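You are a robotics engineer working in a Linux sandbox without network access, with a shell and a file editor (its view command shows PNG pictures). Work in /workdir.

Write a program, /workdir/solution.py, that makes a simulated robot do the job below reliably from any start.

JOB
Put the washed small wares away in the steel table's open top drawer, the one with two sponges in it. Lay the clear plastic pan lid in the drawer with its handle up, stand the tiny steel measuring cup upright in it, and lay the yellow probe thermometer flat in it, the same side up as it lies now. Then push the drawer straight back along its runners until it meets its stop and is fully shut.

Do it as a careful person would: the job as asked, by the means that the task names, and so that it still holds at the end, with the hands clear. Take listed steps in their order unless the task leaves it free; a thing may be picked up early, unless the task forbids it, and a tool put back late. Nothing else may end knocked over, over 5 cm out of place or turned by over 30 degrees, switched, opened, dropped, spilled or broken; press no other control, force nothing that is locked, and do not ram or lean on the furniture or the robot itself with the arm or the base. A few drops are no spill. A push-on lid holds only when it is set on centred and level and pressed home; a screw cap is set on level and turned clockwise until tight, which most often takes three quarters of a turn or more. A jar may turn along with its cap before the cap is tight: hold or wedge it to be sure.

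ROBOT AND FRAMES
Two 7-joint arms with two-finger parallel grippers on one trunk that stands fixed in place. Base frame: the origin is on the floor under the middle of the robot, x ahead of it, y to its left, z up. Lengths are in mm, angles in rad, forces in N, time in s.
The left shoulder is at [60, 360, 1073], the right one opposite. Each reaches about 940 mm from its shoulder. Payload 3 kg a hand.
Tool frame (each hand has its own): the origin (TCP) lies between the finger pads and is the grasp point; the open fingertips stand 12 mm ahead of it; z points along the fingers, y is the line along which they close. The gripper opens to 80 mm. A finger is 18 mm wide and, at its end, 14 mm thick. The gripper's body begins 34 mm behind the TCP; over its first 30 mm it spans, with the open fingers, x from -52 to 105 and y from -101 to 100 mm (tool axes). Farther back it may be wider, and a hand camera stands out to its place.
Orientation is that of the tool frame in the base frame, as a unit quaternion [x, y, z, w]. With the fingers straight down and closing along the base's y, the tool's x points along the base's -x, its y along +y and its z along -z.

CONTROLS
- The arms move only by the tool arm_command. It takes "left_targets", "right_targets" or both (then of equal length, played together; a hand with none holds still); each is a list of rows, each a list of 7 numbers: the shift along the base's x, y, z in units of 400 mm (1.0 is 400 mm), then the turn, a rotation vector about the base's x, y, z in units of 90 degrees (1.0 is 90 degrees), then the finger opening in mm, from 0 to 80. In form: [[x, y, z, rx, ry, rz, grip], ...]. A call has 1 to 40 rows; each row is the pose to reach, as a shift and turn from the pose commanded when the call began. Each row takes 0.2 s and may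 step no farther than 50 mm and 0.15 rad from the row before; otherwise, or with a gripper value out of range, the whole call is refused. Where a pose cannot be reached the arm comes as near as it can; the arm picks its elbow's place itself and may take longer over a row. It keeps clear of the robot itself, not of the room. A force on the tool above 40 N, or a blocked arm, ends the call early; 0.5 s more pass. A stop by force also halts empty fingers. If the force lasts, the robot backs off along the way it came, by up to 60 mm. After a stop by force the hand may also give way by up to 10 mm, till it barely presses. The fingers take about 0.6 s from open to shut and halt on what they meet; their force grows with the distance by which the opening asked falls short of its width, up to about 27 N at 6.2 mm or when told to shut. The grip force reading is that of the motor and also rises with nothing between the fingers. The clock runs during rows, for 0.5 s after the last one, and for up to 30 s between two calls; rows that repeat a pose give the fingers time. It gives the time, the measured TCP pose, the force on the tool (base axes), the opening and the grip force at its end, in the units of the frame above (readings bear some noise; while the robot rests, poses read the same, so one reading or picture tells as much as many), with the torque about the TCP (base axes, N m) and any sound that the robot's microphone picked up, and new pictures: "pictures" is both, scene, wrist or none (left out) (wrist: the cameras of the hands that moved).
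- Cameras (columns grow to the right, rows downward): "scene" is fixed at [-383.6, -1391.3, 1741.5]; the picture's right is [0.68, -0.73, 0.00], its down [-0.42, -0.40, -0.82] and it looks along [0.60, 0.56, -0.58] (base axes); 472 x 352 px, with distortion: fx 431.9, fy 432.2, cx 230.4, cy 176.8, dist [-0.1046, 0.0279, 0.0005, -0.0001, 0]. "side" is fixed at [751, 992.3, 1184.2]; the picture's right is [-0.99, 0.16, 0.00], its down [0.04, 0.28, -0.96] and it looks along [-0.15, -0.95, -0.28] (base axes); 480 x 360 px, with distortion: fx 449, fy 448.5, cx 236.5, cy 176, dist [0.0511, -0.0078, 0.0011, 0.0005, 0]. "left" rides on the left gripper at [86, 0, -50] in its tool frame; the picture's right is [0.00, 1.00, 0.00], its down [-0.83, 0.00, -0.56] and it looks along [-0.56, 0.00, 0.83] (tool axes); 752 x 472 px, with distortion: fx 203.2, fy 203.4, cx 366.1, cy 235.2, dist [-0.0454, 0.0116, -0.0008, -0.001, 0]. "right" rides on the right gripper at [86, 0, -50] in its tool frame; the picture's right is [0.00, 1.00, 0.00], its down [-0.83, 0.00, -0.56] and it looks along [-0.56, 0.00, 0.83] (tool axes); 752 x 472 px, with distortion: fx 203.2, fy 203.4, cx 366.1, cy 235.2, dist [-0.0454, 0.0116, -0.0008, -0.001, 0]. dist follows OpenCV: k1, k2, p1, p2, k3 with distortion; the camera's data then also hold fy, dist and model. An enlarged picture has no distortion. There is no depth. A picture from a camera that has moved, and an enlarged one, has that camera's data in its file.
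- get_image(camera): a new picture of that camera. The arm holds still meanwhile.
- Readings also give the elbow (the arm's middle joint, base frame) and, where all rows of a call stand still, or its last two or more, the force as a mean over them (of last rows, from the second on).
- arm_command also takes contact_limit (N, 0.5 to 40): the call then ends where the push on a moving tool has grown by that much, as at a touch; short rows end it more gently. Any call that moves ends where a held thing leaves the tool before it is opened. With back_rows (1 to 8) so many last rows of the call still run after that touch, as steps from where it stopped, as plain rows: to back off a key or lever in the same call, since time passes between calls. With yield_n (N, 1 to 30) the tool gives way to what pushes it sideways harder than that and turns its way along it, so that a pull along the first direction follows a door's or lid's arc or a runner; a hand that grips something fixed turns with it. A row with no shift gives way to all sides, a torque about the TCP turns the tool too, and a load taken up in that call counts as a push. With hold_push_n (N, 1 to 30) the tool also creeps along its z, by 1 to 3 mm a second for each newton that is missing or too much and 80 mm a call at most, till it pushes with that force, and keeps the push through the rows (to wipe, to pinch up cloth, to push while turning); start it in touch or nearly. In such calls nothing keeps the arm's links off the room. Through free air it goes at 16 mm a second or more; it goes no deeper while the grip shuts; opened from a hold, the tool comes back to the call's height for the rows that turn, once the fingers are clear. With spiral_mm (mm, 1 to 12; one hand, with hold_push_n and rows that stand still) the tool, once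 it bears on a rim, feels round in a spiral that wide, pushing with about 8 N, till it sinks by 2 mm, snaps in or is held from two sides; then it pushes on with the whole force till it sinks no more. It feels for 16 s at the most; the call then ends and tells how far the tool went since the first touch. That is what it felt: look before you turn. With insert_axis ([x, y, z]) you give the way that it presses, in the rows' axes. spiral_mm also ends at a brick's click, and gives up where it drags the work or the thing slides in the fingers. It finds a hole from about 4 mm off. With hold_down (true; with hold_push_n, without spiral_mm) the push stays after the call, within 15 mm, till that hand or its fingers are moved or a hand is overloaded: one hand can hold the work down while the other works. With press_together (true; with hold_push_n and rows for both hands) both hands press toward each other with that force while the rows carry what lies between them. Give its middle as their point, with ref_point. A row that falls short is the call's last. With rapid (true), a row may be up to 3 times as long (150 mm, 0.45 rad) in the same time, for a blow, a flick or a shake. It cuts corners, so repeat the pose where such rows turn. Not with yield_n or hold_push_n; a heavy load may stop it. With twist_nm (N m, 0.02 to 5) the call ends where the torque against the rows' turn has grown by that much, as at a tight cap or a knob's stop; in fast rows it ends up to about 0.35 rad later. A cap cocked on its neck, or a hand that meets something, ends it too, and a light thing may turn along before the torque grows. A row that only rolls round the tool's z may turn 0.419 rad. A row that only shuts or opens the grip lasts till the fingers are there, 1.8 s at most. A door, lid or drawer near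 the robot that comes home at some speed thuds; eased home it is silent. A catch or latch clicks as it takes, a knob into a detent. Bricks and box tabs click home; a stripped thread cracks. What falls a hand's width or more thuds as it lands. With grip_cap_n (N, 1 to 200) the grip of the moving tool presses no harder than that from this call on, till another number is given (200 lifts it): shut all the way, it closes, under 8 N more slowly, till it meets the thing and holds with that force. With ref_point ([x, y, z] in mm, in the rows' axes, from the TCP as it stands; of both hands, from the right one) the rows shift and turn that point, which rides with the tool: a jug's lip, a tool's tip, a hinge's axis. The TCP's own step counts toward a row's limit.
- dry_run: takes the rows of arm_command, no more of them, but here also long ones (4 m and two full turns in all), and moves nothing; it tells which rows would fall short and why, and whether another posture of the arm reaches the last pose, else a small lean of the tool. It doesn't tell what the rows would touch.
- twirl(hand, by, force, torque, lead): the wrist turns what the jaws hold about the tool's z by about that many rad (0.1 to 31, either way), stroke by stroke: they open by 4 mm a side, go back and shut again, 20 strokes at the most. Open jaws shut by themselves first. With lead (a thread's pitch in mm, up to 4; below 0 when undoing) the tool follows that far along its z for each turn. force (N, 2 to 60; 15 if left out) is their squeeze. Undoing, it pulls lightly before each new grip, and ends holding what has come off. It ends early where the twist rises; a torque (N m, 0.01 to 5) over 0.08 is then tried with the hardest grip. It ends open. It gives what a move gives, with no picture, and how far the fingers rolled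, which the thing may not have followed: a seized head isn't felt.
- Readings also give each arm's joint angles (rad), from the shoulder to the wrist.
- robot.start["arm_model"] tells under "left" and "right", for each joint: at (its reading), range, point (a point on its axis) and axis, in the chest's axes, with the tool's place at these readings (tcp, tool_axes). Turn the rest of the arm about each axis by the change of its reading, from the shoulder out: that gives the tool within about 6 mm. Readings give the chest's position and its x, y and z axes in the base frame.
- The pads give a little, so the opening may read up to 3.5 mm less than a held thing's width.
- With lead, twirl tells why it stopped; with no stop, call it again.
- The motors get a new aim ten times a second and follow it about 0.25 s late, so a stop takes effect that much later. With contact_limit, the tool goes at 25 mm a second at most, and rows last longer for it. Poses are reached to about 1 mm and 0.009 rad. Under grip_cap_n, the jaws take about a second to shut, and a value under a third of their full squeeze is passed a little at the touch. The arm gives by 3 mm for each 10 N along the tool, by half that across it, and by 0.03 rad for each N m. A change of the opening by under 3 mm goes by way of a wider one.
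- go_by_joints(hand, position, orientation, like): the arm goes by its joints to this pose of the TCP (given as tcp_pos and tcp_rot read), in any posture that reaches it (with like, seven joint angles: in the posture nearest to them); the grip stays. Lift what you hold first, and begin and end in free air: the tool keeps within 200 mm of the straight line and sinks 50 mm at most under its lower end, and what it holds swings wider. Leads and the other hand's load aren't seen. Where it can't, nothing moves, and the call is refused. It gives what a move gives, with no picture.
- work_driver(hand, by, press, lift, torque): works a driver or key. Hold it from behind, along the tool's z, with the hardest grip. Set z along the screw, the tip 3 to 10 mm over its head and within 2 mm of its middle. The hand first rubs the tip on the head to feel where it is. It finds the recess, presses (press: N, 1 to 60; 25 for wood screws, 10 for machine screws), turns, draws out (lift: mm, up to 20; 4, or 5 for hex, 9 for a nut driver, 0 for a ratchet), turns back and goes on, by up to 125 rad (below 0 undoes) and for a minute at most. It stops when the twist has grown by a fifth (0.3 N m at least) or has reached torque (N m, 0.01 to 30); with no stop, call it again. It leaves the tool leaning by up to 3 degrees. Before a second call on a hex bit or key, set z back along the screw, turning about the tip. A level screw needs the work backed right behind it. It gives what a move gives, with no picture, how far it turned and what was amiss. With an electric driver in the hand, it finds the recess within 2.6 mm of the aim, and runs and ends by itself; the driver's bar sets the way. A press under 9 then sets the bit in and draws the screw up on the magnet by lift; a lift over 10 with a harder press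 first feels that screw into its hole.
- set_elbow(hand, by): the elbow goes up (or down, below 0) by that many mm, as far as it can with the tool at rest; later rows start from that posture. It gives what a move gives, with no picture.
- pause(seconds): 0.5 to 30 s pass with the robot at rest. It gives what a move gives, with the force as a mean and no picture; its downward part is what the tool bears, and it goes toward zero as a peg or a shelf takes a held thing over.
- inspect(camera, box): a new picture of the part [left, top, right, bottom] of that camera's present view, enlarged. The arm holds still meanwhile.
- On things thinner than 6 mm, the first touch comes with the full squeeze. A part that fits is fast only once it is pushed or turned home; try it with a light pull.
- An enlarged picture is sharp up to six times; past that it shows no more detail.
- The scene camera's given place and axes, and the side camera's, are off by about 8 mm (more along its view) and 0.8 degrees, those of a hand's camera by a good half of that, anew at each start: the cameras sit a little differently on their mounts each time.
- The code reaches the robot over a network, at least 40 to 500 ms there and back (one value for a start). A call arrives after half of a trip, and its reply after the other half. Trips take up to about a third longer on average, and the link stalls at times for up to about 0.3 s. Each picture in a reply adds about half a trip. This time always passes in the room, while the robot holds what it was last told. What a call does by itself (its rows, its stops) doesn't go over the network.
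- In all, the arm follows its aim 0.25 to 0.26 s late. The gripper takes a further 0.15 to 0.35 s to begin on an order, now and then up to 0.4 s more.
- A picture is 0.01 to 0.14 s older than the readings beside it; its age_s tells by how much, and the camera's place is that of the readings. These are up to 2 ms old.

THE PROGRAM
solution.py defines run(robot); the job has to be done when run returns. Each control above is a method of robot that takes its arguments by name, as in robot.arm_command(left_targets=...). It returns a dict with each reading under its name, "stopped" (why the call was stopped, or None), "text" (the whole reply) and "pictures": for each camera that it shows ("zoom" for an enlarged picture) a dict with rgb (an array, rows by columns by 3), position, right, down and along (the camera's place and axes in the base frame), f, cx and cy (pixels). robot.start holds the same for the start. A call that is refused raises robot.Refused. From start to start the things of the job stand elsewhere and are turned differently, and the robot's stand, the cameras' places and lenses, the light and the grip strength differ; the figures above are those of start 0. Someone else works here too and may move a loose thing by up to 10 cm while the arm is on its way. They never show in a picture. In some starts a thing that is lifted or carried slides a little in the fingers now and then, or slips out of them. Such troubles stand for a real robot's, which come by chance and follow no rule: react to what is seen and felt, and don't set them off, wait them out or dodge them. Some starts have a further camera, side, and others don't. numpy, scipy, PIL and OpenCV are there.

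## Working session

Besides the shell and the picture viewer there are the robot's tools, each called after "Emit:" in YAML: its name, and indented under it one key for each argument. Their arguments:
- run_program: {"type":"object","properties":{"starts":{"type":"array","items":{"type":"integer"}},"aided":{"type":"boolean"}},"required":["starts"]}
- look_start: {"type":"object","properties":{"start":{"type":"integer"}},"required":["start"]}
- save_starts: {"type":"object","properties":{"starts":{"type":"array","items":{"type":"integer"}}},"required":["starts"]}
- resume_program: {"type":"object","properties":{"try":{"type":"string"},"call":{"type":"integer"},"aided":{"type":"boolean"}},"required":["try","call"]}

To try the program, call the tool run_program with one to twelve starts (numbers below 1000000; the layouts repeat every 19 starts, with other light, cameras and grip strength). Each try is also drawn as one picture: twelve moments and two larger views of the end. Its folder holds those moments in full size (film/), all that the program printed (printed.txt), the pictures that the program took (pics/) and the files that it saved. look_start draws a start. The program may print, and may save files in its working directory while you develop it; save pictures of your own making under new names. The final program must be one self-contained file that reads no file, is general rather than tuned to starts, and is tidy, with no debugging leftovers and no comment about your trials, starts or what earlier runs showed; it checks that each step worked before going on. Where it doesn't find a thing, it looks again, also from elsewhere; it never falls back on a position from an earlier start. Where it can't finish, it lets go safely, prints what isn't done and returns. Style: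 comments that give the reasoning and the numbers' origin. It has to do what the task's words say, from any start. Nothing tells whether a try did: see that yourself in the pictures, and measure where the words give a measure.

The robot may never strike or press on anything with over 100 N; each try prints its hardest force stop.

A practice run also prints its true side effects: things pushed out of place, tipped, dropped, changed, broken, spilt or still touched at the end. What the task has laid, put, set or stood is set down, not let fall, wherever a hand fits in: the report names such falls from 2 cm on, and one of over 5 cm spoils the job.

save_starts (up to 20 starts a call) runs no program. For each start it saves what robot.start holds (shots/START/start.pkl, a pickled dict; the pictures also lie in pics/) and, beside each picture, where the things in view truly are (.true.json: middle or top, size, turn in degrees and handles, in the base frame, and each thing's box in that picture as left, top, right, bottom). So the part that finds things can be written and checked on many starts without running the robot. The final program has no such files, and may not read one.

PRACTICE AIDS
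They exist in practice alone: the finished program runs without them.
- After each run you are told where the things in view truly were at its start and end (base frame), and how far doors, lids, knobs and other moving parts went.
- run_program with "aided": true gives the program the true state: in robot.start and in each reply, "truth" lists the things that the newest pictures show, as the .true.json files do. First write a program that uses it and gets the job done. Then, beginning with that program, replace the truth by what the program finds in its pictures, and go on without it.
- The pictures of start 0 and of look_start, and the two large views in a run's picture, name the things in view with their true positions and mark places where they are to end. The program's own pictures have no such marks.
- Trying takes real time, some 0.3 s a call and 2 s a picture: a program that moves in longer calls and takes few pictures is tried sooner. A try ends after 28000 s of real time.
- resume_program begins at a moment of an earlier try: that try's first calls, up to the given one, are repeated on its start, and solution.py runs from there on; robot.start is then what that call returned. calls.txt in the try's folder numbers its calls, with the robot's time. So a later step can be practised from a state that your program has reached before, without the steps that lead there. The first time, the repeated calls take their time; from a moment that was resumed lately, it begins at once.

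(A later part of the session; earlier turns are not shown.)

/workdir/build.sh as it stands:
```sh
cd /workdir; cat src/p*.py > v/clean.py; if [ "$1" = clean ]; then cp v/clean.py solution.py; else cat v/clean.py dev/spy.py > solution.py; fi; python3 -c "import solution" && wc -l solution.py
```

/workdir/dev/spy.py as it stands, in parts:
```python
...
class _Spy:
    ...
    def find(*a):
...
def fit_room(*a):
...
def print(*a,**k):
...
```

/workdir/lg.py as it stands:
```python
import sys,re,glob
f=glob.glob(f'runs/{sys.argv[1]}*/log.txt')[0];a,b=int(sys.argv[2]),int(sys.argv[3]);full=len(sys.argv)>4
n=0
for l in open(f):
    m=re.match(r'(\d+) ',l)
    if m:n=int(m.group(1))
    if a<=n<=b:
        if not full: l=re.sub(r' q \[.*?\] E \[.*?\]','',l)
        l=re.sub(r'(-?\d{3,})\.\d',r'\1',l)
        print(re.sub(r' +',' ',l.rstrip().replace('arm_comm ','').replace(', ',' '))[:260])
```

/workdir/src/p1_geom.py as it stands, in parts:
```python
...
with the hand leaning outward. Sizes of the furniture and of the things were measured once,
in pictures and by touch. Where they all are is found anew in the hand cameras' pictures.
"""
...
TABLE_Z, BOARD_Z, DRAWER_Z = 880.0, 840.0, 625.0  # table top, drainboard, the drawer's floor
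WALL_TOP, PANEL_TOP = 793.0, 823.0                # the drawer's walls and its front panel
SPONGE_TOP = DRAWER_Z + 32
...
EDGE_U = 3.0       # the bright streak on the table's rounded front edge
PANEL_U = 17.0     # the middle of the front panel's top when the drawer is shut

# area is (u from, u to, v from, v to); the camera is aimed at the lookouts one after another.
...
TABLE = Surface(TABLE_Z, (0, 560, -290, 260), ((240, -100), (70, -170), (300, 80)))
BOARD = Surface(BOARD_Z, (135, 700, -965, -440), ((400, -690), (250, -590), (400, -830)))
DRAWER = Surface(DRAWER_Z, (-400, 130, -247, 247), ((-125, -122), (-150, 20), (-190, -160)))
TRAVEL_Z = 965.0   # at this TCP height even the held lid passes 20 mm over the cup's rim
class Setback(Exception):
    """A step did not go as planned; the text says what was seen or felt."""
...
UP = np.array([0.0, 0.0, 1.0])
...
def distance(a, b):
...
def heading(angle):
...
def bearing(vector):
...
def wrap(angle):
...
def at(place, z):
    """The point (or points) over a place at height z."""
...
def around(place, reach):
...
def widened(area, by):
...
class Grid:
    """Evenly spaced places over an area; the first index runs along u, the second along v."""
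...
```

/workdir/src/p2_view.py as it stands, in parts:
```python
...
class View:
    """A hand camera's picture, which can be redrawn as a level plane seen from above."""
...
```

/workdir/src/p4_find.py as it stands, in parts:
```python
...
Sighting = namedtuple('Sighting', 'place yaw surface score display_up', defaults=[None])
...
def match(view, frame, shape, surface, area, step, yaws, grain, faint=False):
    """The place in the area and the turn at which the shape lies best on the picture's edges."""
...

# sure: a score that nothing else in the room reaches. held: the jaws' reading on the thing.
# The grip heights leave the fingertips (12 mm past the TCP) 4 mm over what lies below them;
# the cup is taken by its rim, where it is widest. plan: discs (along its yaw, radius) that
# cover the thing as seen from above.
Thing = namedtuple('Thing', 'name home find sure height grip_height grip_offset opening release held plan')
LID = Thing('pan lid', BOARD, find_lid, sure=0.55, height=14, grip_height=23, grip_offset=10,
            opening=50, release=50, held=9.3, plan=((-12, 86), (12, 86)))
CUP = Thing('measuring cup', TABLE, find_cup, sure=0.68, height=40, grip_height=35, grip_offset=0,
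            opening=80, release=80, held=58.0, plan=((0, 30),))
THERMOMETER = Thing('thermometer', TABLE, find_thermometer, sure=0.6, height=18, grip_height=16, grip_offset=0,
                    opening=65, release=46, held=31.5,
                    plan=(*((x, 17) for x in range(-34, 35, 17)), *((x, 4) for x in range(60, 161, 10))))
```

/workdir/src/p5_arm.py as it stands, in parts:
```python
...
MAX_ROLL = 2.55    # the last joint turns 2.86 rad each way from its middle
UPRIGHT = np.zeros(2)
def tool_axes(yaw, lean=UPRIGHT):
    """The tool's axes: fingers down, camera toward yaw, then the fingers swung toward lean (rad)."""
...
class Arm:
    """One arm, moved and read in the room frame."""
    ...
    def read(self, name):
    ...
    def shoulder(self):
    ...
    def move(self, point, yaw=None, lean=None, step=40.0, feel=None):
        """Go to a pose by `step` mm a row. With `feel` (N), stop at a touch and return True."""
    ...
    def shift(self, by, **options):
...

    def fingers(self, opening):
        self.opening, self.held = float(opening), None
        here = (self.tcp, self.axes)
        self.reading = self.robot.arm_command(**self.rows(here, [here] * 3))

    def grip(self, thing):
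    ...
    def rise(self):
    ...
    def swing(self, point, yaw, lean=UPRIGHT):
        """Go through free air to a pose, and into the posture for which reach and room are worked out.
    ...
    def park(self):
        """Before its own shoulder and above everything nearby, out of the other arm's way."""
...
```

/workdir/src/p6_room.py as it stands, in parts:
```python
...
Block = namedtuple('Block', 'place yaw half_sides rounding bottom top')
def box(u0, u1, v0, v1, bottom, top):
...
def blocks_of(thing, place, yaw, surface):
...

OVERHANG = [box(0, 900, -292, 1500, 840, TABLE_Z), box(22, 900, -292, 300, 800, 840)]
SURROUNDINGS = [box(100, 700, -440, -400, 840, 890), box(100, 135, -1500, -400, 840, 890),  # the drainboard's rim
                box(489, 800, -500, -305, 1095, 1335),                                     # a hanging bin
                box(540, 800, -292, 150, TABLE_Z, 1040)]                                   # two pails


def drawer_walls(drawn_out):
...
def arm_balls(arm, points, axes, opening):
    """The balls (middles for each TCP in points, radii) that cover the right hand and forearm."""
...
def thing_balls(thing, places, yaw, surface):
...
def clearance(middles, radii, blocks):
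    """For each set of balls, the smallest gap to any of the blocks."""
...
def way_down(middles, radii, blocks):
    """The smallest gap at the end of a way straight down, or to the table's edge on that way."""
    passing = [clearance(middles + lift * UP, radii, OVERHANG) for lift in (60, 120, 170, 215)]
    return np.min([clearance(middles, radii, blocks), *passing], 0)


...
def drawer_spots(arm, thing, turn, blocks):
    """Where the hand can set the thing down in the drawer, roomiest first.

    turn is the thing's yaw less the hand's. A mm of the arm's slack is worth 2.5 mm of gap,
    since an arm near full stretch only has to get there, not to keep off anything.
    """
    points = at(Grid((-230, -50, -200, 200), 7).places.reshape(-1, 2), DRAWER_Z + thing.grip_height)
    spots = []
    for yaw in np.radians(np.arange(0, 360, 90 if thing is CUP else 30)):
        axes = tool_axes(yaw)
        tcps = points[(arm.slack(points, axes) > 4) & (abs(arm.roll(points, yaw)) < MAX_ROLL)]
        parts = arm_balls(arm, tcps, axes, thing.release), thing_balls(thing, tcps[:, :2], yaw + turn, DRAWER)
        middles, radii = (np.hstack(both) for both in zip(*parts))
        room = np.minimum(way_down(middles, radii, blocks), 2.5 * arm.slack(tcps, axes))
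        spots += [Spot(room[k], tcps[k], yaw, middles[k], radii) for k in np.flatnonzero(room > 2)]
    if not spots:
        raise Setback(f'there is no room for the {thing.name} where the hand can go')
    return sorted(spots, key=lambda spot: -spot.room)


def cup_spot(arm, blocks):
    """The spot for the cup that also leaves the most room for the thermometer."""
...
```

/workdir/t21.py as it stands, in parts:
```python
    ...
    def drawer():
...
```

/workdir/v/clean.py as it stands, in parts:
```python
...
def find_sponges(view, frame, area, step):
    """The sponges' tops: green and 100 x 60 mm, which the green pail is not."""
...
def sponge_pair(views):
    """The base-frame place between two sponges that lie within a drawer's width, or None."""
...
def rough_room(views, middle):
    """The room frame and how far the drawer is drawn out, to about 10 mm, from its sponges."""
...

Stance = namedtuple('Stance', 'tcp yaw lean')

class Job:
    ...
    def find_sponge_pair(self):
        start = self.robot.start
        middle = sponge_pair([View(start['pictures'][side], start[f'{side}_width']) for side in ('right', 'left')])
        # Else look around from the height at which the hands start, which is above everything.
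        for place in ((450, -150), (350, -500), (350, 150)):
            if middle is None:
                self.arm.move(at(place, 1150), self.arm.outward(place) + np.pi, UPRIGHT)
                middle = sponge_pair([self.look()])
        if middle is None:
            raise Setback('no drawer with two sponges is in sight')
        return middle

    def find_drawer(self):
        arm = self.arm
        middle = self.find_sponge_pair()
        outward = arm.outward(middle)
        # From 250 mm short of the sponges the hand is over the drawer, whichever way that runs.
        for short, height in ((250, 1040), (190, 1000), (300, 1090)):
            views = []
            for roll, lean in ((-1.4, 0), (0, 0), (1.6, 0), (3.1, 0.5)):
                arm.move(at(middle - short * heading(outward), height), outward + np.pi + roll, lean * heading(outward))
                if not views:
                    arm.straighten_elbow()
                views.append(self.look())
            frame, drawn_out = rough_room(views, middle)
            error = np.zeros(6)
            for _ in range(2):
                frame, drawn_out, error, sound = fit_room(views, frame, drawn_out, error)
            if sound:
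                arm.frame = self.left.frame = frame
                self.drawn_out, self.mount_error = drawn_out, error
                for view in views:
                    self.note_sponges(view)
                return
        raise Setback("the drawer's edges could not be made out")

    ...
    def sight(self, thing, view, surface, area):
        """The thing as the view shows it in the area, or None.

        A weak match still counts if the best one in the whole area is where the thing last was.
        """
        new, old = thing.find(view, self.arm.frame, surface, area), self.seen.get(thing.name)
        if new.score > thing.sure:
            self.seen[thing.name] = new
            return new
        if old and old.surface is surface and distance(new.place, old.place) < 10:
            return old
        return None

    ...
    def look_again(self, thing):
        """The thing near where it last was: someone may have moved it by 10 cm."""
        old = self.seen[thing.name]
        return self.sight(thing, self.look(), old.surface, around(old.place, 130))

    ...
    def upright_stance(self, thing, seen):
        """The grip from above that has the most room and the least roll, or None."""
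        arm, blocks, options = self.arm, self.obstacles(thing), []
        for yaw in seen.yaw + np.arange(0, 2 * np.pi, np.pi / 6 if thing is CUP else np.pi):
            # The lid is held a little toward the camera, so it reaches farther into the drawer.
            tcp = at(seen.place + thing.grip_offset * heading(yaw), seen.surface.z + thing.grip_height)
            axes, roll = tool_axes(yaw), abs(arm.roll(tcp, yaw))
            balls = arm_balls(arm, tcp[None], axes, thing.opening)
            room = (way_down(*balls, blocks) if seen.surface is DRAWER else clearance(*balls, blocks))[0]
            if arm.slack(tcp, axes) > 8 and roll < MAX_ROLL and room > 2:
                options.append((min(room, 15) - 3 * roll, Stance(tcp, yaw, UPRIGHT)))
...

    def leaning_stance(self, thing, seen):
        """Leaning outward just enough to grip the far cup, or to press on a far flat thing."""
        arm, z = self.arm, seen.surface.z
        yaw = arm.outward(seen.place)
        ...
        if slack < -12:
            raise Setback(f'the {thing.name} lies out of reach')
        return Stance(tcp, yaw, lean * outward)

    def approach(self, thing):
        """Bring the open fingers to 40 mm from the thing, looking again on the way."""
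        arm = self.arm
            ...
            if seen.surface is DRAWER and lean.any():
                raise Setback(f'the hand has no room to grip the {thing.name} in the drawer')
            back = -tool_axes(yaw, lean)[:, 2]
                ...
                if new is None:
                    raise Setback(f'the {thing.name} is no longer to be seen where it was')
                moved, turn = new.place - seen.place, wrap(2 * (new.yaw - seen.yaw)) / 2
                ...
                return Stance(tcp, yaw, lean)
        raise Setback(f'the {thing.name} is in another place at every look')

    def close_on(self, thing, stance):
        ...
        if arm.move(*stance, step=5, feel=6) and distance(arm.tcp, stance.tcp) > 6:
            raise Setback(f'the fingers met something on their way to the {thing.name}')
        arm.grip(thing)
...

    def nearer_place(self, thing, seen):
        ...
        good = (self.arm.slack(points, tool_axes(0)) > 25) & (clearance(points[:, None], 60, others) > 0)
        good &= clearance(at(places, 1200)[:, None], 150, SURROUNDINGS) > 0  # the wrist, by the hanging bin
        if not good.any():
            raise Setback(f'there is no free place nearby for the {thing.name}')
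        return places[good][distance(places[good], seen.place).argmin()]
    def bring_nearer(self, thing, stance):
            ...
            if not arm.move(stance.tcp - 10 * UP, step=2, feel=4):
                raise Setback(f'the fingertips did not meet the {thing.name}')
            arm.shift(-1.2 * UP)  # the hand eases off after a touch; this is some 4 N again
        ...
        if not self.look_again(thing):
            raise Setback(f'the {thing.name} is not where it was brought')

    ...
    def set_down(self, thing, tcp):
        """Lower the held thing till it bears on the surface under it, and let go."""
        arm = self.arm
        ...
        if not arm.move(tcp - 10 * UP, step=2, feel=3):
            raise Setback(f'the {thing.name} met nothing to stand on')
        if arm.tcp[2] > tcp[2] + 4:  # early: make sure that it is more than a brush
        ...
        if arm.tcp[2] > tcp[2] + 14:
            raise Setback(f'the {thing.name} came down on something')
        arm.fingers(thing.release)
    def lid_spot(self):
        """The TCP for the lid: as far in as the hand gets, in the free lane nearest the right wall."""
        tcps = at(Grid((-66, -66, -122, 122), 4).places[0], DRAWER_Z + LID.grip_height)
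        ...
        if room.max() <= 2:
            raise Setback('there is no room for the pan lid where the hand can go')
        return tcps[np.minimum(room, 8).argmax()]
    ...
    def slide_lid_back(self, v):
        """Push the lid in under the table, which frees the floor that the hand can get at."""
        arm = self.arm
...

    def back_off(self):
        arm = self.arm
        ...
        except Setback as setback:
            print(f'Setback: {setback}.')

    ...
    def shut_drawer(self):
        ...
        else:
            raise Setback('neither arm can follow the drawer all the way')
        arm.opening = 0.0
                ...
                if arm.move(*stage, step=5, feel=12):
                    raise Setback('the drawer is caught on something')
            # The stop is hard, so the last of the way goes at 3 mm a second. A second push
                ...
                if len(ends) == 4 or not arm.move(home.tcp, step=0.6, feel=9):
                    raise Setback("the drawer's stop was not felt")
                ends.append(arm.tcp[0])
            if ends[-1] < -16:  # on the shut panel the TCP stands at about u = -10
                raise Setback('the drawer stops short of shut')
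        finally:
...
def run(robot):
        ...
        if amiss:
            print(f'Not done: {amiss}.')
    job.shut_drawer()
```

```bash
cd /workdir && cat > src/p7_job.py <<'E'


# ---------------------------------------------------------------- the job

LOOK_LEAN = 0.85   # the camera points 0.59 rad back at the fingers; so it looks 0.26 rad outward
MAX_LEAN = 0.82    # with more, the hand's body would meet the table before the fingers grip
TRIES = 8          # for each thing; bringing it nearer and every slip take one

Stance = namedtuple('Stance', 'tcp yaw lean')


class Job:
    def __init__(self, robot):
        self.robot = robot
        self.arm, self.left = Arm(robot, 'right'), Arm(robot, 'left')
        self.mount_error = np.zeros(6)
        self.drawn_out = None
        self.sponges = []
        self.seen = {}          # for each thing that the hand doesn't hold, its last sighting
        self.display_up = None  # the thermometer as it lay at first
        self.taken_at = None    # the stance in which the held thing was gripped
        self.turn = 0.0         # the held thing's yaw less the hand's

    # ------------------------------------------------------------ looking

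    def look(self):
        picture = self.robot.get_image(camera='right')['pictures']['right']
        return View(picture, self.arm.read('width'), self.mount_error)

    def find_sponge_pair(self):
        start = self.robot.start
        middle = sponge_pair([View(start['pictures'][side], start[f'{side}_width']) for side in ('right', 'left')])
        # Else look around from the height at which the hands start, which is above everything.
        for place in ((450, -150), (350, -500), (350, 150)):
            if middle is None:
                self.arm.swing(at(place, 1150), self.arm.outward(place) + np.pi)
                middle = sponge_pair([self.look()])
        if middle is None:
            raise Setback('no drawer with two sponges is in sight')
        return middle

    def find_drawer(self):
        arm = self.arm
        self.left.park()
        middle = self.find_sponge_pair()
        outward = arm.outward(middle)
        # From 250 mm short of the sponges the hand is over the drawer, whichever way that runs.
        for short, height in ((250, 1040), (190, 1000), (300, 1090)):
            views = []
            for roll, lean in ((-1.4, 0), (0, 0), (1.6, 0), (3.1, 0.5)):
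                arm.swing(at(middle - short * heading(outward), height), outward + np.pi + roll, lean * heading(outward))
                views.append(self.look())
            frame, drawn_out = rough_room(views, middle)
            error = np.zeros(6)
            for _ in range(2):
                frame, drawn_out, error, sound = fit_room(views, frame, drawn_out, error)
            if sound:
                arm.frame = self.left.frame = frame
                self.drawn_out, self.mount_error = drawn_out, error
                for view in views:
                    self.note_sponges(view)
                return
        raise Setback("the drawer's edges could not be made out")

    def note_sponges(self, view):
        found = find_sponges(view, self.arm.frame, (-self.drawn_out, 130, -260, 260), 2.0)
        if len(found) == 2:
            self.sponges = [Block(p.middle, p.yaw, (51, 32), 0, DRAWER_Z, SPONGE_TOP) for p in found]

    def obstacles(self, but):
        things = [block for name, seen in self.seen.items() if name != but.name
                  for block in blocks_of(THINGS[name], seen.place, seen.yaw, seen.surface)]
        return OVERHANG + SURROUNDINGS + drawer_walls(self.drawn_out) + self.sponges + things

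    def look_over(self, surface, target):
        arm = self.arm
        arm.rise()
        if surface is DRAWER:  # from the front, to see in under the table's edge
            arm.swing(at(target, TRAVEL_Z), np.pi)
        else:                  # aslant, which puts the lamps' glare nearer than the target
            outward = heading(arm.outward(target))
            arm.swing(at(target - 170 * outward, 1060), bearing(outward), LOOK_LEAN * outward)
        view = self.look()
        if surface is DRAWER:
            self.note_sponges(view)
        return view

    def sight(self, thing, view, surface, area):
        """The thing as the view shows it in the area, or None.

        A weak match still counts if the best one in the whole area is where the thing last was.
        """
        new, old = thing.find(view, self.arm.frame, surface, area), self.seen.get(thing.name)
        if new.score > thing.sure:
            self.seen[thing.name] = new
            return new
        if old and old.surface is surface and distance(new.place, old.place) < 10:
            return old
        return None

    def search(self, thing, first):
        for surface in dict.fromkeys((first, DRAWER, TABLE, thing.home)):
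            for target in surface.lookouts:
                view = self.look_over(surface, target)
                seen = self.sight(thing, view, surface, surface.area)
                if seen:
                    if thing is CUP and surface is TABLE:  # the cup may have to be set down beside it
                        self.sight(THERMOMETER, view, surface, surface.area)
                    return seen
        self.seen.pop(thing.name, None)
        return None

    def look_again(self, thing):
        """The thing near where it last was: someone may have moved it by 10 cm."""
        old = self.seen[thing.name]
        return self.sight(thing, self.look(), old.surface, around(old.place, 130))

    def lies_in_drawer(self, thing):
        """Whether a thing that was left in the drawer shows there, standing or lying as it should."""
        if thing.name not in self.seen or self.seen[thing.name].surface is not DRAWER:
            return False
        seen = self.look_again(thing) or self.search(thing, DRAWER)
        return seen is not None and seen.surface is DRAWER and seen.display_up in (None, self.display_up)

    # ------------------------------------------------------------ taking a thing

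    def upright_stance(self, thing, seen):
        """The grip from above that has the most room and the least roll, or None."""
        arm, blocks, options = self.arm, self.obstacles(thing), []
        for yaw in seen.yaw + np.arange(0, 2 * np.pi, np.pi / 6 if thing is CUP else np.pi):
            # The lid is held a little toward the camera, so it reaches farther into the drawer.
            tcp = at(seen.place + thing.grip_offset * heading(yaw), seen.surface.z + thing.grip_height)
            axes, roll = tool_axes(yaw), abs(arm.roll(tcp, yaw))
            room = way_down(*arm_balls(arm, tcp[None], axes, thing.opening), blocks)[0]
            if arm.slack(tcp, axes) > 8 and roll < MAX_ROLL and room > 2:
                options.append((min(room, 15) - 3 * roll, Stance(tcp, yaw, UPRIGHT)))
        return max(options, key=lambda option: option[0])[1] if options else None

    def nearer_place(self, thing, seen):
        """The nearest place that the upright hand reaches well, clear of the edges and other things."""
        places = Grid(widened(seen.surface.area, -thing.inset), 5).places.reshape(-1, 2)
        points = at(places, seen.surface.z + thing.grip_height)
        others = [block for block in self.obstacles(thing) if block.bottom == seen.surface.z < block.top]
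        free = clearance(points[:, None], 60, others) > 0
        free &= clearance(at(places, 1200)[:, None], 150, SURROUNDINGS) > 0  # the wrist, by the hanging bin
        slack = np.where(free, self.arm.slack(points, tool_axes(0)), 0)
        if slack.max() < 12:
            raise Setback(f'there is no free place nearby for the {thing.name}')
        good = places[slack > min(25, slack.max() - 3)]
        return good[distance(good, seen.place).argmin()]

    def leaning_stance(self, thing, seen):
        """Leaning outward just enough to grip the far cup, or to press on a far flat thing."""
        arm, z, options = self.arm, seen.surface.z, []
        way = at(self.nearer_place(thing, seen) - seen.place, 0)
        # The lid is pressed on its plate, midway between handle and flange, on whichever side
        # keeps the hand off the drainboard's rim.
        for spot in seen.place + (52 * heading(np.arange(12) * np.pi / 6) if thing is LID else np.zeros((1, 2))):
            yaw = arm.outward(spot)
            outward = heading(yaw)
            for lean in np.linspace(0.2, MAX_LEAN, 32):
                (c, s), axes = heading(lean), tool_axes(yaw, lean * outward)
                if thing is CUP:
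                    tcp = at(spot - 4 * s * outward, z + 33)
                else:  # the fingertips' lowest edge, 9 mm beside and 12 mm past the TCP, is on the spot
                    tcp = at(spot + (9 * c - 12 * s) * outward, z + (4 if thing is LID else thing.height) + 12 * c + 9 * s)
                slack = arm.slack(tcp, axes)
                if slack > 10:
                    break
            room = clearance(*arm_balls(arm, np.array([tcp, tcp + way]), axes, 0), SURROUNDINGS).min()
            if slack > -12:
                options.append((min(room, 20) + min(slack, 10) - 10 * lean, Stance(tcp, yaw, lean * outward)))
        if not options:
            raise Setback(f'the {thing.name} lies out of reach')
        return max(options, key=lambda option: option[0])[1]

    def approach(self, thing):
        """Bring the open fingers to 40 mm from the thing, looking again on the way."""
        arm = self.arm
        for _ in range(4):
            seen = self.seen[thing.name]
            stance = self.upright_stance(thing, seen)
            if not stance and seen.surface is DRAWER:
                raise Setback(f'the hand has no room to grip the {thing.name} in the drawer')
            tcp, yaw, lean = stance or self.leaning_stance(thing, seen)
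            back = -tool_axes(yaw, lean)[:, 2]
            arm.rise()
            arm.swing(np.maximum(tcp + 110 * back, [-np.inf, -np.inf, TRAVEL_Z]), yaw, lean)
            arm.opening = thing.opening if stance else 80.0
            for gap in (110, 40):
                if distance(arm.tcp, tcp + gap * back) > 15:
                    arm.move(tcp + gap * back, yaw, lean, step=30)
                new = self.look_again(thing)
                if new is None:
                    raise Setback(f'the {thing.name} is no longer to be seen where it was')
                moved, turn = new.place - seen.place, wrap(2 * (new.yaw - seen.yaw)) / 2
                if np.linalg.norm(moved) > 12 or abs(turn) > 0.2:
                    break
                seen, tcp, yaw = new, tcp + at(moved, 0), yaw + (turn if stance else 0)
            else:
                return Stance(tcp, yaw, lean)
        raise Setback(f'the {thing.name} is in another place at every look')

    def close_on(self, thing, stance):
        arm = self.arm
        if arm.move(*stance, step=5, feel=6) and distance(arm.tcp, stance.tcp) > 6:
            raise Setback(f'the fingers met something on their way to the {thing.name}')
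        arm.grip(thing)
        self.taken_at, self.turn = stance, self.seen.pop(thing.name).yaw - stance.yaw

    def bring_nearer(self, thing, stance):
        arm, seen = self.arm, self.seen[thing.name]
        goal = self.nearer_place(thing, seen)
        way, back = at(goal - seen.place, 0), -tool_axes(stance.yaw, stance.lean)[:, 2]
        if thing is CUP:  # 25 mm up, it passes over the thermometer
            self.close_on(thing, stance)
            arm.move(stance.tcp + 25 * UP + 0.1 * way, step=8)
            arm.move(stance.tcp + 25 * UP + way, step=20)
            self.set_down(thing, stance.tcp + way)
        else:  # a flat thing slides on the steel more easily than under the rubber fingertips
            arm.fingers(0)
            arm.move(stance.tcp + 14 * UP, step=15)
            if not arm.move(stance.tcp - 10 * UP, step=2, feel=4):
                raise Setback(f'the fingertips did not meet the {thing.name}')
            arm.shift(-1.2 * UP)  # the hand eases off after a touch; this is some 4 N again
            arm.shift(way, step=5, feel=12)
            arm.shift(25 * UP)
            arm.opening = 80.0
        arm.shift(90 * back)
        self.seen[thing.name] = seen._replace(place=goal)
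        if not self.look_again(thing):
            raise Setback(f'the {thing.name} is not where it was brought')

    # ------------------------------------------------------------ laying it in

    def set_down(self, thing, tcp):
        """Lower the held thing till it bears on the surface under it, and let go."""
        arm = self.arm
        # 3 N is over the force's noise, and levels a thing that has tipped in the fingers.
        if not arm.move(tcp - 10 * UP, step=2, feel=3):
            raise Setback(f'the {thing.name} met nothing to stand on')
        if arm.tcp[2] > tcp[2] + 4:  # early: make sure that it is more than a brush
            arm.move(tcp - 10 * UP, step=2, feel=5)
        if arm.tcp[2] > tcp[2] + 14:
            raise Setback(f'the {thing.name} came down on something')
        arm.fingers(thing.release)

    def lid_spot(self):
        """The TCP for the lid: as far in as the hand gets, in the free lane nearest the right wall."""
        tcps = at(Grid((-66, -66, -122, 122), 4).places[0], DRAWER_Z + LID.grip_height)
        blocks = self.obstacles(LID)
        hand = arm_balls(self.arm, tcps, tool_axes(np.pi), LID.release)
        lid = thing_balls(LID, tcps[:, :2] + (LID.grip_offset, 0), 0.0, DRAWER)
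        room = np.minimum(clearance(*hand, blocks), clearance(*lid, blocks))
        room[self.arm.slack(tcps, tool_axes(np.pi)) < 2] = 0
        if room.max() <= 2:
            raise Setback('there is no room for the pan lid where the hand can go')
        return tcps[np.minimum(room, 8).argmax()]

    def lay_in(self, thing):
        arm, blocks = self.arm, self.obstacles(thing)
        if thing is LID:  # it goes down clear of the table's edge, then in under it
            tcp, yaw = self.lid_spot(), np.pi
            entry = np.array([-125, tcp[1]])
        else:
            spot = cup_spot(arm, blocks) if thing is CUP else drawer_spots(arm, thing, self.turn, blocks)[0]
            tcp, yaw, entry = spot.tcp, spot.yaw, spot.tcp[:2]
        if arm.tcp[2] < TRAVEL_Z - 30:
            arm.shift(25 * UP, step=10)
        arm.rise()
        # Keep over the steel, not the floor, and do the turning there.
        if arm.tcp[1] < TABLE.area[2] - 100:
            arm.move((190, -380, TRAVEL_Z))
        if arm.tcp[0] > 0:
            arm.move((110, -190, TRAVEL_Z), yaw, UPRIGHT)
        arm.move(at(entry, TRAVEL_Z), yaw, UPRIGHT)
        arm.swing(at(entry, TRAVEL_Z), yaw)
        arm.move(at(entry, 780))
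        arm.move(tcp + 28 * UP, step=25)
        self.set_down(thing, tcp)
        place = arm.tcp[:2] - thing.grip_offset * heading(yaw)
        self.seen[thing.name] = Sighting(place, yaw + self.turn, DRAWER, 0.0)
        arm.shift((thing.height + 20) * UP, step=15)
        if thing is LID:
            self.slide_lid_back(tcp[1])
        arm.rise()
        arm.fingers(80)

    def slide_lid_back(self, v):
        """Push the lid in under the table, which frees the floor that the hand can get at."""
        arm = self.arm
        start = np.array([-161, v, DRAWER_Z + 16])  # the open fingers just before its near edge
        blocks = self.obstacles(LID)

        def merit(lean):  # leaning toward the front takes the wrist away from the panel
            axes = tool_axes(np.pi, (lean, 0))
            gap = clearance(*arm_balls(arm, start[None], axes, LID.release), blocks)[0]
            return min(gap, 2 * arm.slack(start, axes), 22) + lean

        lean = max(np.arange(0, -0.4, -0.02), key=merit)
        if merit(lean) > 4:
            arm.move(start + 40 * UP, np.pi, (lean, 0))
            if not arm.move(start, step=4, feel=5):
                arm.move((-62, v, start[2] - 1), np.pi, UPRIGHT, step=6, feel=8)
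                self.seen[LID.name] = self.seen[LID.name]._replace(place=arm.tcp[:2] + (97, 0))
        arm.move((-120, v, DRAWER_Z + 75), np.pi, UPRIGHT)

    def put_away(self, thing):
        arm, where = self.arm, thing.home
        for _ in range(TRIES):
            try:
                if not arm.held:
                    seen = self.search(thing, where) if where else self.seen.get(thing.name)
                    if seen is None:
                        print(f'The {thing.name} is nowhere to be seen standing or lying as it should.')
                        return
                    if self.display_up is None:
                        self.display_up = seen.display_up
                    if seen.surface is DRAWER and not self.upright_stance(thing, seen):
                        return  # it has slipped into the drawer, to where the hand can't better it
                    stance = self.approach(thing)
                    if stance.lean.any():
                        self.bring_nearer(thing, stance)
                        where = None
                        continue
                    self.close_on(thing, stance)
                self.lay_in(thing)
                if self.lies_in_drawer(thing):
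                    return
                where = None
            except Setback as setback:
                print(f'Setback: {setback}.')
                where = DRAWER if arm.tcp[0] < 0 else TABLE if arm.tcp[1] > -350 or thing is not LID else BOARD
                attempt(self.back_off)
        if arm.held:
            attempt(self.give_back, thing)

    def back_off(self):
        arm = self.arm
        if not arm.held:
            arm.fingers(max(arm.opening, 50))
        arm.rise()
        if not arm.held:
            arm.fingers(80)

    def give_back(self, thing):
        """Set a thing that can't go into the drawer down where it was taken."""
        arm, (tcp, yaw, lean) = self.arm, self.taken_at
        arm.move(at(tcp, TRAVEL_Z), yaw, lean)
        arm.move(tcp - 15 * UP, step=4, feel=3)
        arm.fingers(thing.release)
        arm.rise()

    # ------------------------------------------------------------ shutting the drawer

    def shut_drawer(self):
        """Two straight pushes with the shut fingers on the drawer's middle line.

        The handle of the open drawer can be too close to the robot's platform, so the first
        push is on the panel. The second is on the handle, since with the fingers on the panel
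        the hand's body would meet the table's edge before the drawer is home.
        """
        before, lean = np.array([-self.drawn_out - 28, 0, PANEL_TOP - 23]), np.array([0.2, 0])
        home, handle_lean = np.array([HANDLE_U - 14, 0, HANDLE_Z - 6]), np.array([0.35, 0])
        # A shoulder nearer than 380 mm cramps the arm.
        able = [arm for arm in (self.left, self.arm) if distance(before[:2], arm.shoulder[:2]) > 380
                and arm.slack(home, tool_axes(np.pi, handle_lean)) > 15]
        if not able:
            raise Setback('neither arm can follow the drawer all the way')
        arm = able[0]
        self.arm.park()
        arm.swing(at(before, TRAVEL_Z), np.pi, lean)
        arm.opening = 0.0
        try:
            arm.move(before)
            if arm.push_to(at((-115, 0), before[2])):
                raise Setback('the drawer is caught on something')
            arm.move(at((-185, 0), before[2]), np.pi, handle_lean)  # 23 mm clear of the handle
            arm.move(at((-185, 0), home[2]), step=20)
            # The stop is hard, so the last 14 mm go at 3 mm a second.
            stopped = arm.push_to(home - (14, 0, 0)) or arm.push_to(home + (12, 0, 0), step=0.6, feel=9)
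            if not stopped:
                raise Setback("the drawer's stop was not felt")
            if arm.tcp[0] < home[0] - 7:
                raise Setback('the drawer stops short of shut')
        finally:
            arm.move((min(arm.tcp[0] - 15, -130), 0, arm.tcp[2]), step=15)
            arm.rise()
            arm.fingers(80)


THINGS = {thing.name: thing for thing in (LID, CUP, THERMOMETER)}


def attempt(step, *arguments):
    """Take a step, and tell whether it went without a setback."""
    try:
        step(*arguments)
    except Setback as setback:
        print(f'Setback: {setback}.')
        return False
    return True


def run(robot):
    job = Job(robot)
    if not attempt(job.find_drawer):
        print('Not done: nothing is put away, and the drawer is still open.')
        return
    for thing in THINGS.values():
        job.put_away(thing)
    # One thing may have been upset while the next went in, so look at all three once more.
    undone = []
    for thing in THINGS.values():
        if not job.confirm(thing):
            undone.append(f'the {thing.name} is not in the drawer as it should be')
    if not attempt(job.shut_drawer):
        undone.append('the drawer is not shut')
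    print('Not done: ' + '; '.join(undone) + '.' if undone else 'Done: all three are in the drawer, and it is shut.')
E
python3 - <<'E'
p='/workdir/src/p7_job.py';s=open(p).read()
s=s.replace('''    def back_off(self):''','''    def confirm(self, thing):
        try:
            return self.lies_in_drawer(thing)
        except Setback as setback:
            print(f'Setback: {setback}.')
            return False

    def back_off(self):''')
open(p,'w').write(s)
p='/workdir/src/p5_arm.py';s=open(p).read()
s=s.replace('''    def fingers(self, opening):''','''    def push_to(self, point, step=5.0, feel=12.0):
        """Push on to a point, or return True where two touches in one place show a stop.

        The drawer's runners take about 3.5 N, and starting it moving some 5 N more.
        """
        last = None
        while self.move(point, step=step, feel=feel):
            if last is not None and distance(last, point) - distance(self.tcp, point) < 1.5:
                return True
            last = self.tcp
        return False

    def fingers(self, opening):''')
open(p,'w').write(s)
p='/workdir/src/p1_geom.py';s=open(p).read()
s=s.replace('''PANEL_U = 17.0     # the middle of the front panel's top when the drawer is shut
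''','''PANEL_U = 15.0     # the middle of the front panel's top when the drawer is shut
HANDLE_U, HANDLE_Z = -33.0, 712.0  # the middle of the handle's bar then
''')
open(p,'w').write(s)
p='/workdir/src/p4_find.py';s=open(p).read()
a=s.index('# sure: a score')
s=s[:a]+'''# sure: a score that nothing else in the room reaches. held: the jaws' reading on the thing.
# The grip heights leave the fingertips (12 mm past the TCP) 4 mm over what lies below them;
# the cup is taken by its rim, where it is widest. inset: how far from a surface's edges its
# middle is to stay. plan: discs (along its yaw, radius) that cover it as seen from above.
Thing = namedtuple('Thing', 'name home find sure height grip_height grip_offset opening release held inset plan')
LID = Thing('pan lid', BOARD, find_lid, sure=0.55, height=14, grip_height=23, grip_offset=10,
            opening=50, release=50, held=9.3, inset=125, plan=((-12, 86), (12, 86)))
CUP = Thing('measuring cup', TABLE, find_cup, sure=0.68, height=40, grip_height=35, grip_offset=0,
            opening=80, release=80, held=58.0, inset=70, plan=((0, 30),))
THERMOMETER = Thing('thermometer', TABLE, find_thermometer, sure=0.6, height=18, grip_height=16, grip_offset=0,
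                    opening=65, release=46, held=31.5, inset=75,
                    plan=(*((x, 17) for x in range(-34, 35, 17)), *((x, 4) for x in range(60, 161, 10))))
'''
open(p,'w').write(s)
p='/workdir/src/p6_room.py';s=open(p).read()
s=s.replace('''    """The smallest gap at the end of a way straight down, or to the table's edge on that way."""
    passing = [clearance(middles + lift * UP, radii, OVERHANG) for lift in (60, 120, 170, 215)]''','''    """The smallest gap at the end of a way straight down, or to what overhangs that way."""
    passing = [clearance(middles + lift * UP, radii, OVERHANG) for lift in (60, 120, 170, 215)]''')
s=s.replace('''OVERHANG = [box(0, 900, -292, 1500, 840, TABLE_Z), box(22, 900, -292, 300, 800, 840)]
SURROUNDINGS = [box(100, 700, -440, -400, 840, 890), box(100, 135, -1500, -400, 840, 890),  # the drainboard's rim
                box(489, 800, -500, -305, 1095, 1335),                                     # a hanging bin
                box(540, 800, -292, 150, TABLE_Z, 1040)]                                   # two pails
''','''HANGING_BIN = box(489, 800, -500, -305, 1095, 1335)
PAILS = box(540, 800, -292, 150, TABLE_Z, 1040)
BOARD_RIM = [box(100, 700, -440, -400, BOARD_Z, 890), box(100, 135, -1500, -400, BOARD_Z, 890)]
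OVERHANG = [box(0, 900, -292, 1500, 840, TABLE_Z), box(22, 900, -292, 300, 800, 840), HANGING_BIN]
SURROUNDINGS = [*BOARD_RIM, HANGING_BIN, PAILS]
''')
open(p,'w').write(s)
p='/workdir/src/p7_job.py';s=open(p).read()
s=s.replace("clearance(at(places, 1200)[:, None], 150, SURROUNDINGS) > 0  # the wrist, by the hanging bin","clearance(at(places, 1200)[:, None], 150, [HANGING_BIN]) > 0  # room for the hand over it")
open(p,'w').write(s)
E
grep -h '# fit' runs/010*/log.txt; sed -i 's/o=\(.*\)//' /dev/null; sh build.sh
```

```text
   # fit [ 628.3 -192.5    0. ] 315.19 332.1 [ 2.1  7.  -2.1] [ 0.94 -0.01 -0.22] True
   # fit [ 628.3 -192.3    0. ] 315.19 332.2 [ 2.   7.2 -1.9] [ 0.96  0.01 -0.23] True
   # fit [580.7 107.3   0. ] 359.95 333.8 [ 2.7  6.2 -0.3] [ 0.2  -0.11 -0.4 ] True
   # fit [580.5 107.4   0. ] 359.98 333.6 [ 2.6  6.2 -0.3] [ 0.2  -0.08 -0.42] True
1182 solution.pysed: couldn't edit /dev/null: not a regular file
```

Emit:
run_program:
  starts: [38,53,39,56]
  aided: true

```text
start 38: the program ran to its end; ended at 227 s after 105 calls; force stops 0; side effects: none; picture: runs/011_start38/film.png
truly, at the start (base frame, mm): clear pan lid middle [391.0, -1013.0, 852.0], turned 147.0 degrees; landing table top drawer tray top [606.0, -171.0, 625.0], turned -135.0 degrees; tiny measuring cup middle [718.0, -640.0, 900.0], turned 152.0 degrees; probe thermometer middle [820.0, -530.0, 889.0], turned 133.0 degrees; landing table top drawer middle [535.0, -100.0, 685.0], slid to 330.0 (shut 0.0, open 440.0)
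truly, at the end (base frame, mm): clear pan lid middle [799.0, -538.0, 636.0], turned 135.0 degrees; tiny measuring cup middle [806.0, -368.0, 644.0], turned 91.0 degrees; probe thermometer middle [650.0, -382.0, 633.0], turned 166.0 degrees; landing table top drawer middle [768.0, -333.0, 685.0], slid to -0.0 (shut 0.0, open 440.0); sponge middle [792.0, -254.0, 641.0]
truly, parts that move: landing table top drawer slides from 0 (shut) to 440 (open) mm: 330 at the start, -0 to 330 on the way, -0 at the end; landing table middle drawer slides from 0 (shut) to 440 (open) mm: -0 at the start, -0 to -0 on the way, -0 at the end; sanitizer pail bail turns from 0 (shut) to 220 (open) degrees: -0 at the start, -0 to -0 on the way, -0 at the end; suds pail bail turns from 0 (shut) to 220 (open) degrees: -0 at the start, -0 to -0 on the way, -0 at the end
Done: all three are in the drawer, and it is shut.

start 53: the program ran to its end; ended at 229 s after 120 calls; force stops 0; side effects: none; picture: runs/011_start53/film.png
truly, at the start (base frame, mm): clear pan lid middle [830.0, -700.0, 852.0], turned 144.0 degrees; landing table top drawer tray top [550.0, 107.0, 625.0], turned -90.0 degrees; tiny measuring cup middle [834.0, -56.0, 900.0], turned 86.0 degrees; probe thermometer middle [668.0, -108.0, 889.0], turned 70.0 degrees; landing table top drawer middle [449.0, 107.0, 685.0], slid to 330.0 (shut 0.0, open 440.0); pot brush middle [780.0, 527.0, 902.0], turned -87.0 degrees
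truly, at the end (base frame, mm): clear pan lid middle [945.0, -20.0, 636.0], turned 180.0 degrees; tiny measuring cup middle [787.0, -17.0, 644.0], turned -152.0 degrees; probe thermometer middle [812.0, 125.0, 633.0], turned 59.0 degrees; landing table top drawer middle [779.0, 107.0, 685.0], slid to -0.0 (shut 0.0, open 440.0); sponge middle [740.0, 180.0, 641.0]
truly, parts that move: landing table top drawer slides from 0 (shut) to 440 (open) mm: 330 at the start, -0 to 330 on the way, -0 at the end; landing table middle drawer slides from 0 (shut) to 440 (open) mm: -0 at the start, -0 to -0 on the way, -0 at the end; sanitizer pail bail turns from 0 (shut) to 220 (open) degrees: -0 at the start, -0 to -0 on the way, -0 at the end
Done: all three are in the drawer, and it is shut.

start 39: the program ran to its end; ended at 195 s after 94 calls; force stops 0; side effects: none; picture: runs/011_start39/film.png
truly, at the start (base frame, mm): clear pan lid middle [495.0, -812.0, 852.0], turned -54.0 degrees; landing table top drawer tray top [606.0, -171.0, 625.0], turned -135.0 degrees; tiny measuring cup middle [719.0, -608.0, 900.0], turned -89.0 degrees; probe thermometer middle [750.0, -281.0, 889.0], turned -133.0 degrees; landing table top drawer middle [535.0, -100.0, 685.0], slid to 330.0 (shut 0.0, open 440.0)
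truly, at the end (base frame, mm): clear pan lid middle [799.0, -539.0, 636.0], turned -45.0 degrees; tiny measuring cup middle [739.0, -335.0, 644.0], turned -59.0 degrees; probe thermometer middle [677.0, -360.0, 633.0], turned 105.0 degrees; landing table top drawer middle [768.0, -333.0, 685.0], slid to -0.0 (shut 0.0, open 440.0); pot brush middle [1017.0, 11.0, 902.0], turned -132.0 degrees; sponge middle [792.0, -254.0, 641.0]
truly, parts that move: landing table top drawer slides from 0 (shut) to 440 (open) mm: 330 at the start, -0 to 330 on the way, -0 at the end; sanitizer pail bail turns from 0 (shut) to 220 (open) degrees: -0 at the start, -0 to -0 on the way, -0 at the end; suds pail bail turns from 0 (shut) to 220 (open) degrees: -0 at the start, -0 to -0 on the way, -0 at the end
Done: all three are in the drawer, and it is shut.

start 56: the program ran to its end; ended at 214 s after 107 calls; force stops 0; side effects: none; picture: runs/011_start56/film.png
truly, at the start (base frame, mm): clear pan lid middle [813.0, -530.0, 852.0], turned -91.0 degrees; landing table top drawer tray top [550.0, 8.0, 625.0], turned -90.0 degrees; tiny measuring cup middle [855.0, -147.0, 900.0], turned -23.0 degrees; probe thermometer middle [670.0, 52.0, 889.0], turned -87.0 degrees; landing table top drawer middle [449.0, 7.0, 685.0], slid to 330.0 (shut 0.0, open 440.0); pot brush middle [696.0, 427.0, 902.0], turned -87.0 degrees; rubber spatula middle [796.0, 422.0, 887.0], turned -93.0 degrees
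truly, at the end (base frame, mm): clear pan lid middle [944.0, -116.0, 636.0], turned 180.0 degrees; tiny measuring cup middle [819.0, 1.0, 644.0], turned -83.0 degrees; probe thermometer middle [756.0, -85.0, 633.0], turned 119.0 degrees; landing table top drawer middle [779.0, 7.0, 685.0], slid to -0.0 (shut 0.0, open 440.0); pot brush middle [696.0, 427.0, 902.0], turned -87.0 degrees; sponge middle [740.0, 80.0, 641.0]
truly, parts that move: landing table top drawer slides from 0 (shut) to 440 (open) mm: 330 at the start, -0 to 330 on the way, -0 at the end; landing table middle drawer slides from 0 (shut) to 440 (open) mm: -0 at the start, -0 to -0 on the way, -0 at the end; sanitizer pail bail turns from 0 (shut) to 220 (open) degrees: -0 at the start, -0 to -0 on the way, -0 at the end; suds pail bail turns from 0 (shut) to 220 (open) degrees: -0 at the start, -0 to -0 on the way, -0 at the end
Done: all three are in the drawer, and it is shut.
```

```bash
cd /workdir && cat > rep.py <<'E'
import sys,re,glob,numpy as np
for d in sorted(sum((glob.glob(f'runs/{a}*') for a in sys.argv[1:]),[])):
    try: L=open(d+'/log.txt').read().split('\n')
    except: continue
    print('==',d[5:],end=' ');n=0;mins={}
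    out=[]
    for l in L:
        m=re.match(r'(\d+) \S+ (\S+) (\w) (\S+) (\[.*?\]|None) F (.*?) w (\S+) \S+ q (\[.*?\]) E (\[.*?\]|None)(.*)',l)
        if m:
            n=int(m.group(1));x=m.group(10).strip()
            x=re.sub(r'stopped in row \d+ \(\w+ hand\): TOUCH','' if re.match('set_down|push_to|bring_nearer|slide',m.group(4)) else 'TOUCH',x).strip()
            if x: out.append(f"  {n} {m.group(4)[:28]} {m.group(5)} w{m.group(7)}: {x[:150]}")
        elif 'PRINT' in l and 'Done' not in l: out.append(f'  {n} '+l.strip()[8:])
        elif '# fit' in l: fit=l
        elif '# sight' in l:
            m=re.match(r'\s*# sight (\D+) (\d+) \[(.*?)\] (\S+) (\S+) (\S+) (\S+)( truth \[(.*?)\] (\S+) tilt (\S+))?',l)
            nm=m.group(1)[-3:]+m.group(2);err=0
            if m.group(8): err=np.linalg.norm(np.array(m.group(3).split(),float)-np.array(m.group(9).split(),float)[:2])
            if m.group(7)=='OK': mins[nm]=min(mins.get(nm,1),float(m.group(5)))
            if m.group(7)!='OK' or err>9 or (m.group(11) and float(m.group(11))>2): out.append(f'  {n} '+re.sub(' +',' ',l.strip()[8:]))
    print(re.search(r'\] \S+ (\S+)',fit).group(1),' '.join(f'{k}:{v:.2f}' for k,v in mins.items()))
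    if out: print('\n'.join(out[:25]))
E
python3 rep.py 011; python3 lg.py 011_start53 12 30 | cut -c1-150;  python3 lg.py 011_start53 104 130 | cut -c1-150
```

```text
== 011_start38 330.0 lid840:0.75 lid625:0.90 cup880:0.83 ter880:0.76 cup625:0.85 ter625:0.95
== 011_start39 330.0 lid840:0.74 lid625:0.84 cup880:0.81 ter880:0.73 cup625:0.93 ter625:0.95
== 011_start53 331.0 lid840:0.66 lid625:0.92 cup880:0.83 cup625:0.91 ter880:0.87 ter625:0.95
  14 pan lid 840 [ 252. -807.] 144 0.51 None weak truth [ 251. -806. 852.] 144 tilt 0
  49 thermometer 880 [inf inf] 0 0.00 None NONE truth [ 69. -266. 889.] 70 tilt 0
  82 thermometer 880 [inf inf] 0 0.00 None NONE truth [ 69. -266. 889.] 70 tilt 0
== 011_start56 331.1 lid840:0.74 lid625:0.86 cup880:0.84 ter880:0.76 cup625:0.90 ter625:0.96
  10 pan lid 840 [ 235. -539.] 88 0.52 None NONE truth [ 235. -534. 852.] -91 tilt 0
  103 push_to<shut_drawer<attempt [533.4, 5.1, 705.6] w0.2: heard: thud
12 21.0 go_by_jo r swing<approach [793 -734 964] F [0.9 0.1 -0.2] w 79.7 0.0
 # sight pan lid 840 [ 251. -805.] 143 0.75 None OK truth [ 251. -806. 852.] 144 tilt 0
14 23.3 r approach [818 -747 895] F [-0.2 -1.4 0.1] w 79.7 0.2
 # sight pan lid 840 [ 252. -807.] 144 0.51 None weak truth [ 251. -806. 852.] 144 tilt 0
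16 26.0 r fingers<bring_nearer [818 -747 896] F [0.7 -0.3 -0.7] w 0.0 15.7
17 27.1 r bring_nearer [832 -751 871] F [0.3 0.3 0.3] w 0.0 15.9
18 29.7 r bring_nearer [833 -752 859] F [-0.1 1.0 -0.1] w 0.0 15.7 stopped in row 10 (right hand): TOUCH
19 30.5 r bring_nearer [834 -752 858] F [0.0 -0.3 2.8] w 0.0 15.3
20 39.1 r bring_nearer [841 -555 858] F [1.2 -0.4 4.1] w 0.0 15.4
21 40.7 r bring_nearer [843 -531 858] F [-1.0 -0.1 3.4] w 0.0 16.1
22 41.6 r bring_nearer [841 -530 883] F [0.1 -0.3 -0.1] w 0.0 15.6
23 43.0 r bring_nearer [810 -516 965] F [-0.5 -0.7 -0.1] w 79.8 0.1
 # sight pan lid 840 [ 262. -587.] 142 0.75 None OK truth [ 260. -587. 852.] 143 tilt 0
25 49.1 go_by_jo r swing<approach [834 -474 972] F [-0.8 -1.0 0.2] w 79.8 0.2
 # sight pan lid 840 [ 262. -587.] 144 0.91 None OK truth [ 260. -587. 852.] 143 tilt 0
27 51.4 r approach [834 -475 903] F [0.2 -0.5 -0.6] w 50.0 0.1
 # sight pan lid 840 [ 262. -588.] 143 0.71 None OK truth [ 260. -587. 852.] 143 tilt 0
29 54.7 r close_on [833 -474 863] F [0.0 0.0 -0.3] w 50.0 0.0
30 56.4 r fingers<grip<close_on [833 -474 862] F [-0.6 0.4 1.4] w 9.6 20.7
108 190 go_by_jo r swing<park<shut_drawer<attempt [399 -430 1179] F [0.0 0.3 0.2] w 79.7 0.0
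109 193 go_by_jo r swing<shut_drawer<attempt [221 108 964] F [-0.9 -0.2 0.2] w 79.7 0.2
110 194 r shut_drawer<attempt [223 108 800] F [-0.2 0.0 0.4] w 0.0 16.0
111 203 r push_to<shut_drawer<attempt [419 107 800] F [-4.7 1.3 1.0] w 0.0 16.4
112 205 r push_to<shut_drawer<attempt [465 106 800] F [-3.6 0.6 1.4] w 0.0 16.4
113 206 r shut_drawer<attempt [395 109 800] F [-0.3 1.3 -0.7] w 0.0 16.6
114 208 r shut_drawer<attempt [395 104 705] F [0.6 -0.2 0.4] w 0.0 17.1
115 214 r push_to<shut_drawer<attempt [521 107 704] F [-3.8 0.4 -1.7] w 0.0 17.0
116 220 r push_to<shut_drawer<attempt [533 107 704] F [-0.3 -0.1 -1.2] w 0.0 16.1 stopped in row 30 (right hand): TOUCH
117 223 r push_to<shut_drawer<attempt [533 107 706] F [-1.2 -0.3 1.1] w 0.0 16.1 stopped in row 7 (right hand): TOUCH
118 224 r shut_drawer<attempt [450 106 706] F [0.5 0.2 -0.5] w 0.0 16.5
119 226 r rise<shut_drawer<attempt [449 105 963] F [1.1 -0.2 -0.3] w 0.0 16.4
120 228 r fingers<shut_drawer<attempt [449 105 962] F [0.3 -0.7 0.2] w 79.7 0.1
 # PRINT Done: all three are in the drawer and it is shut.
```

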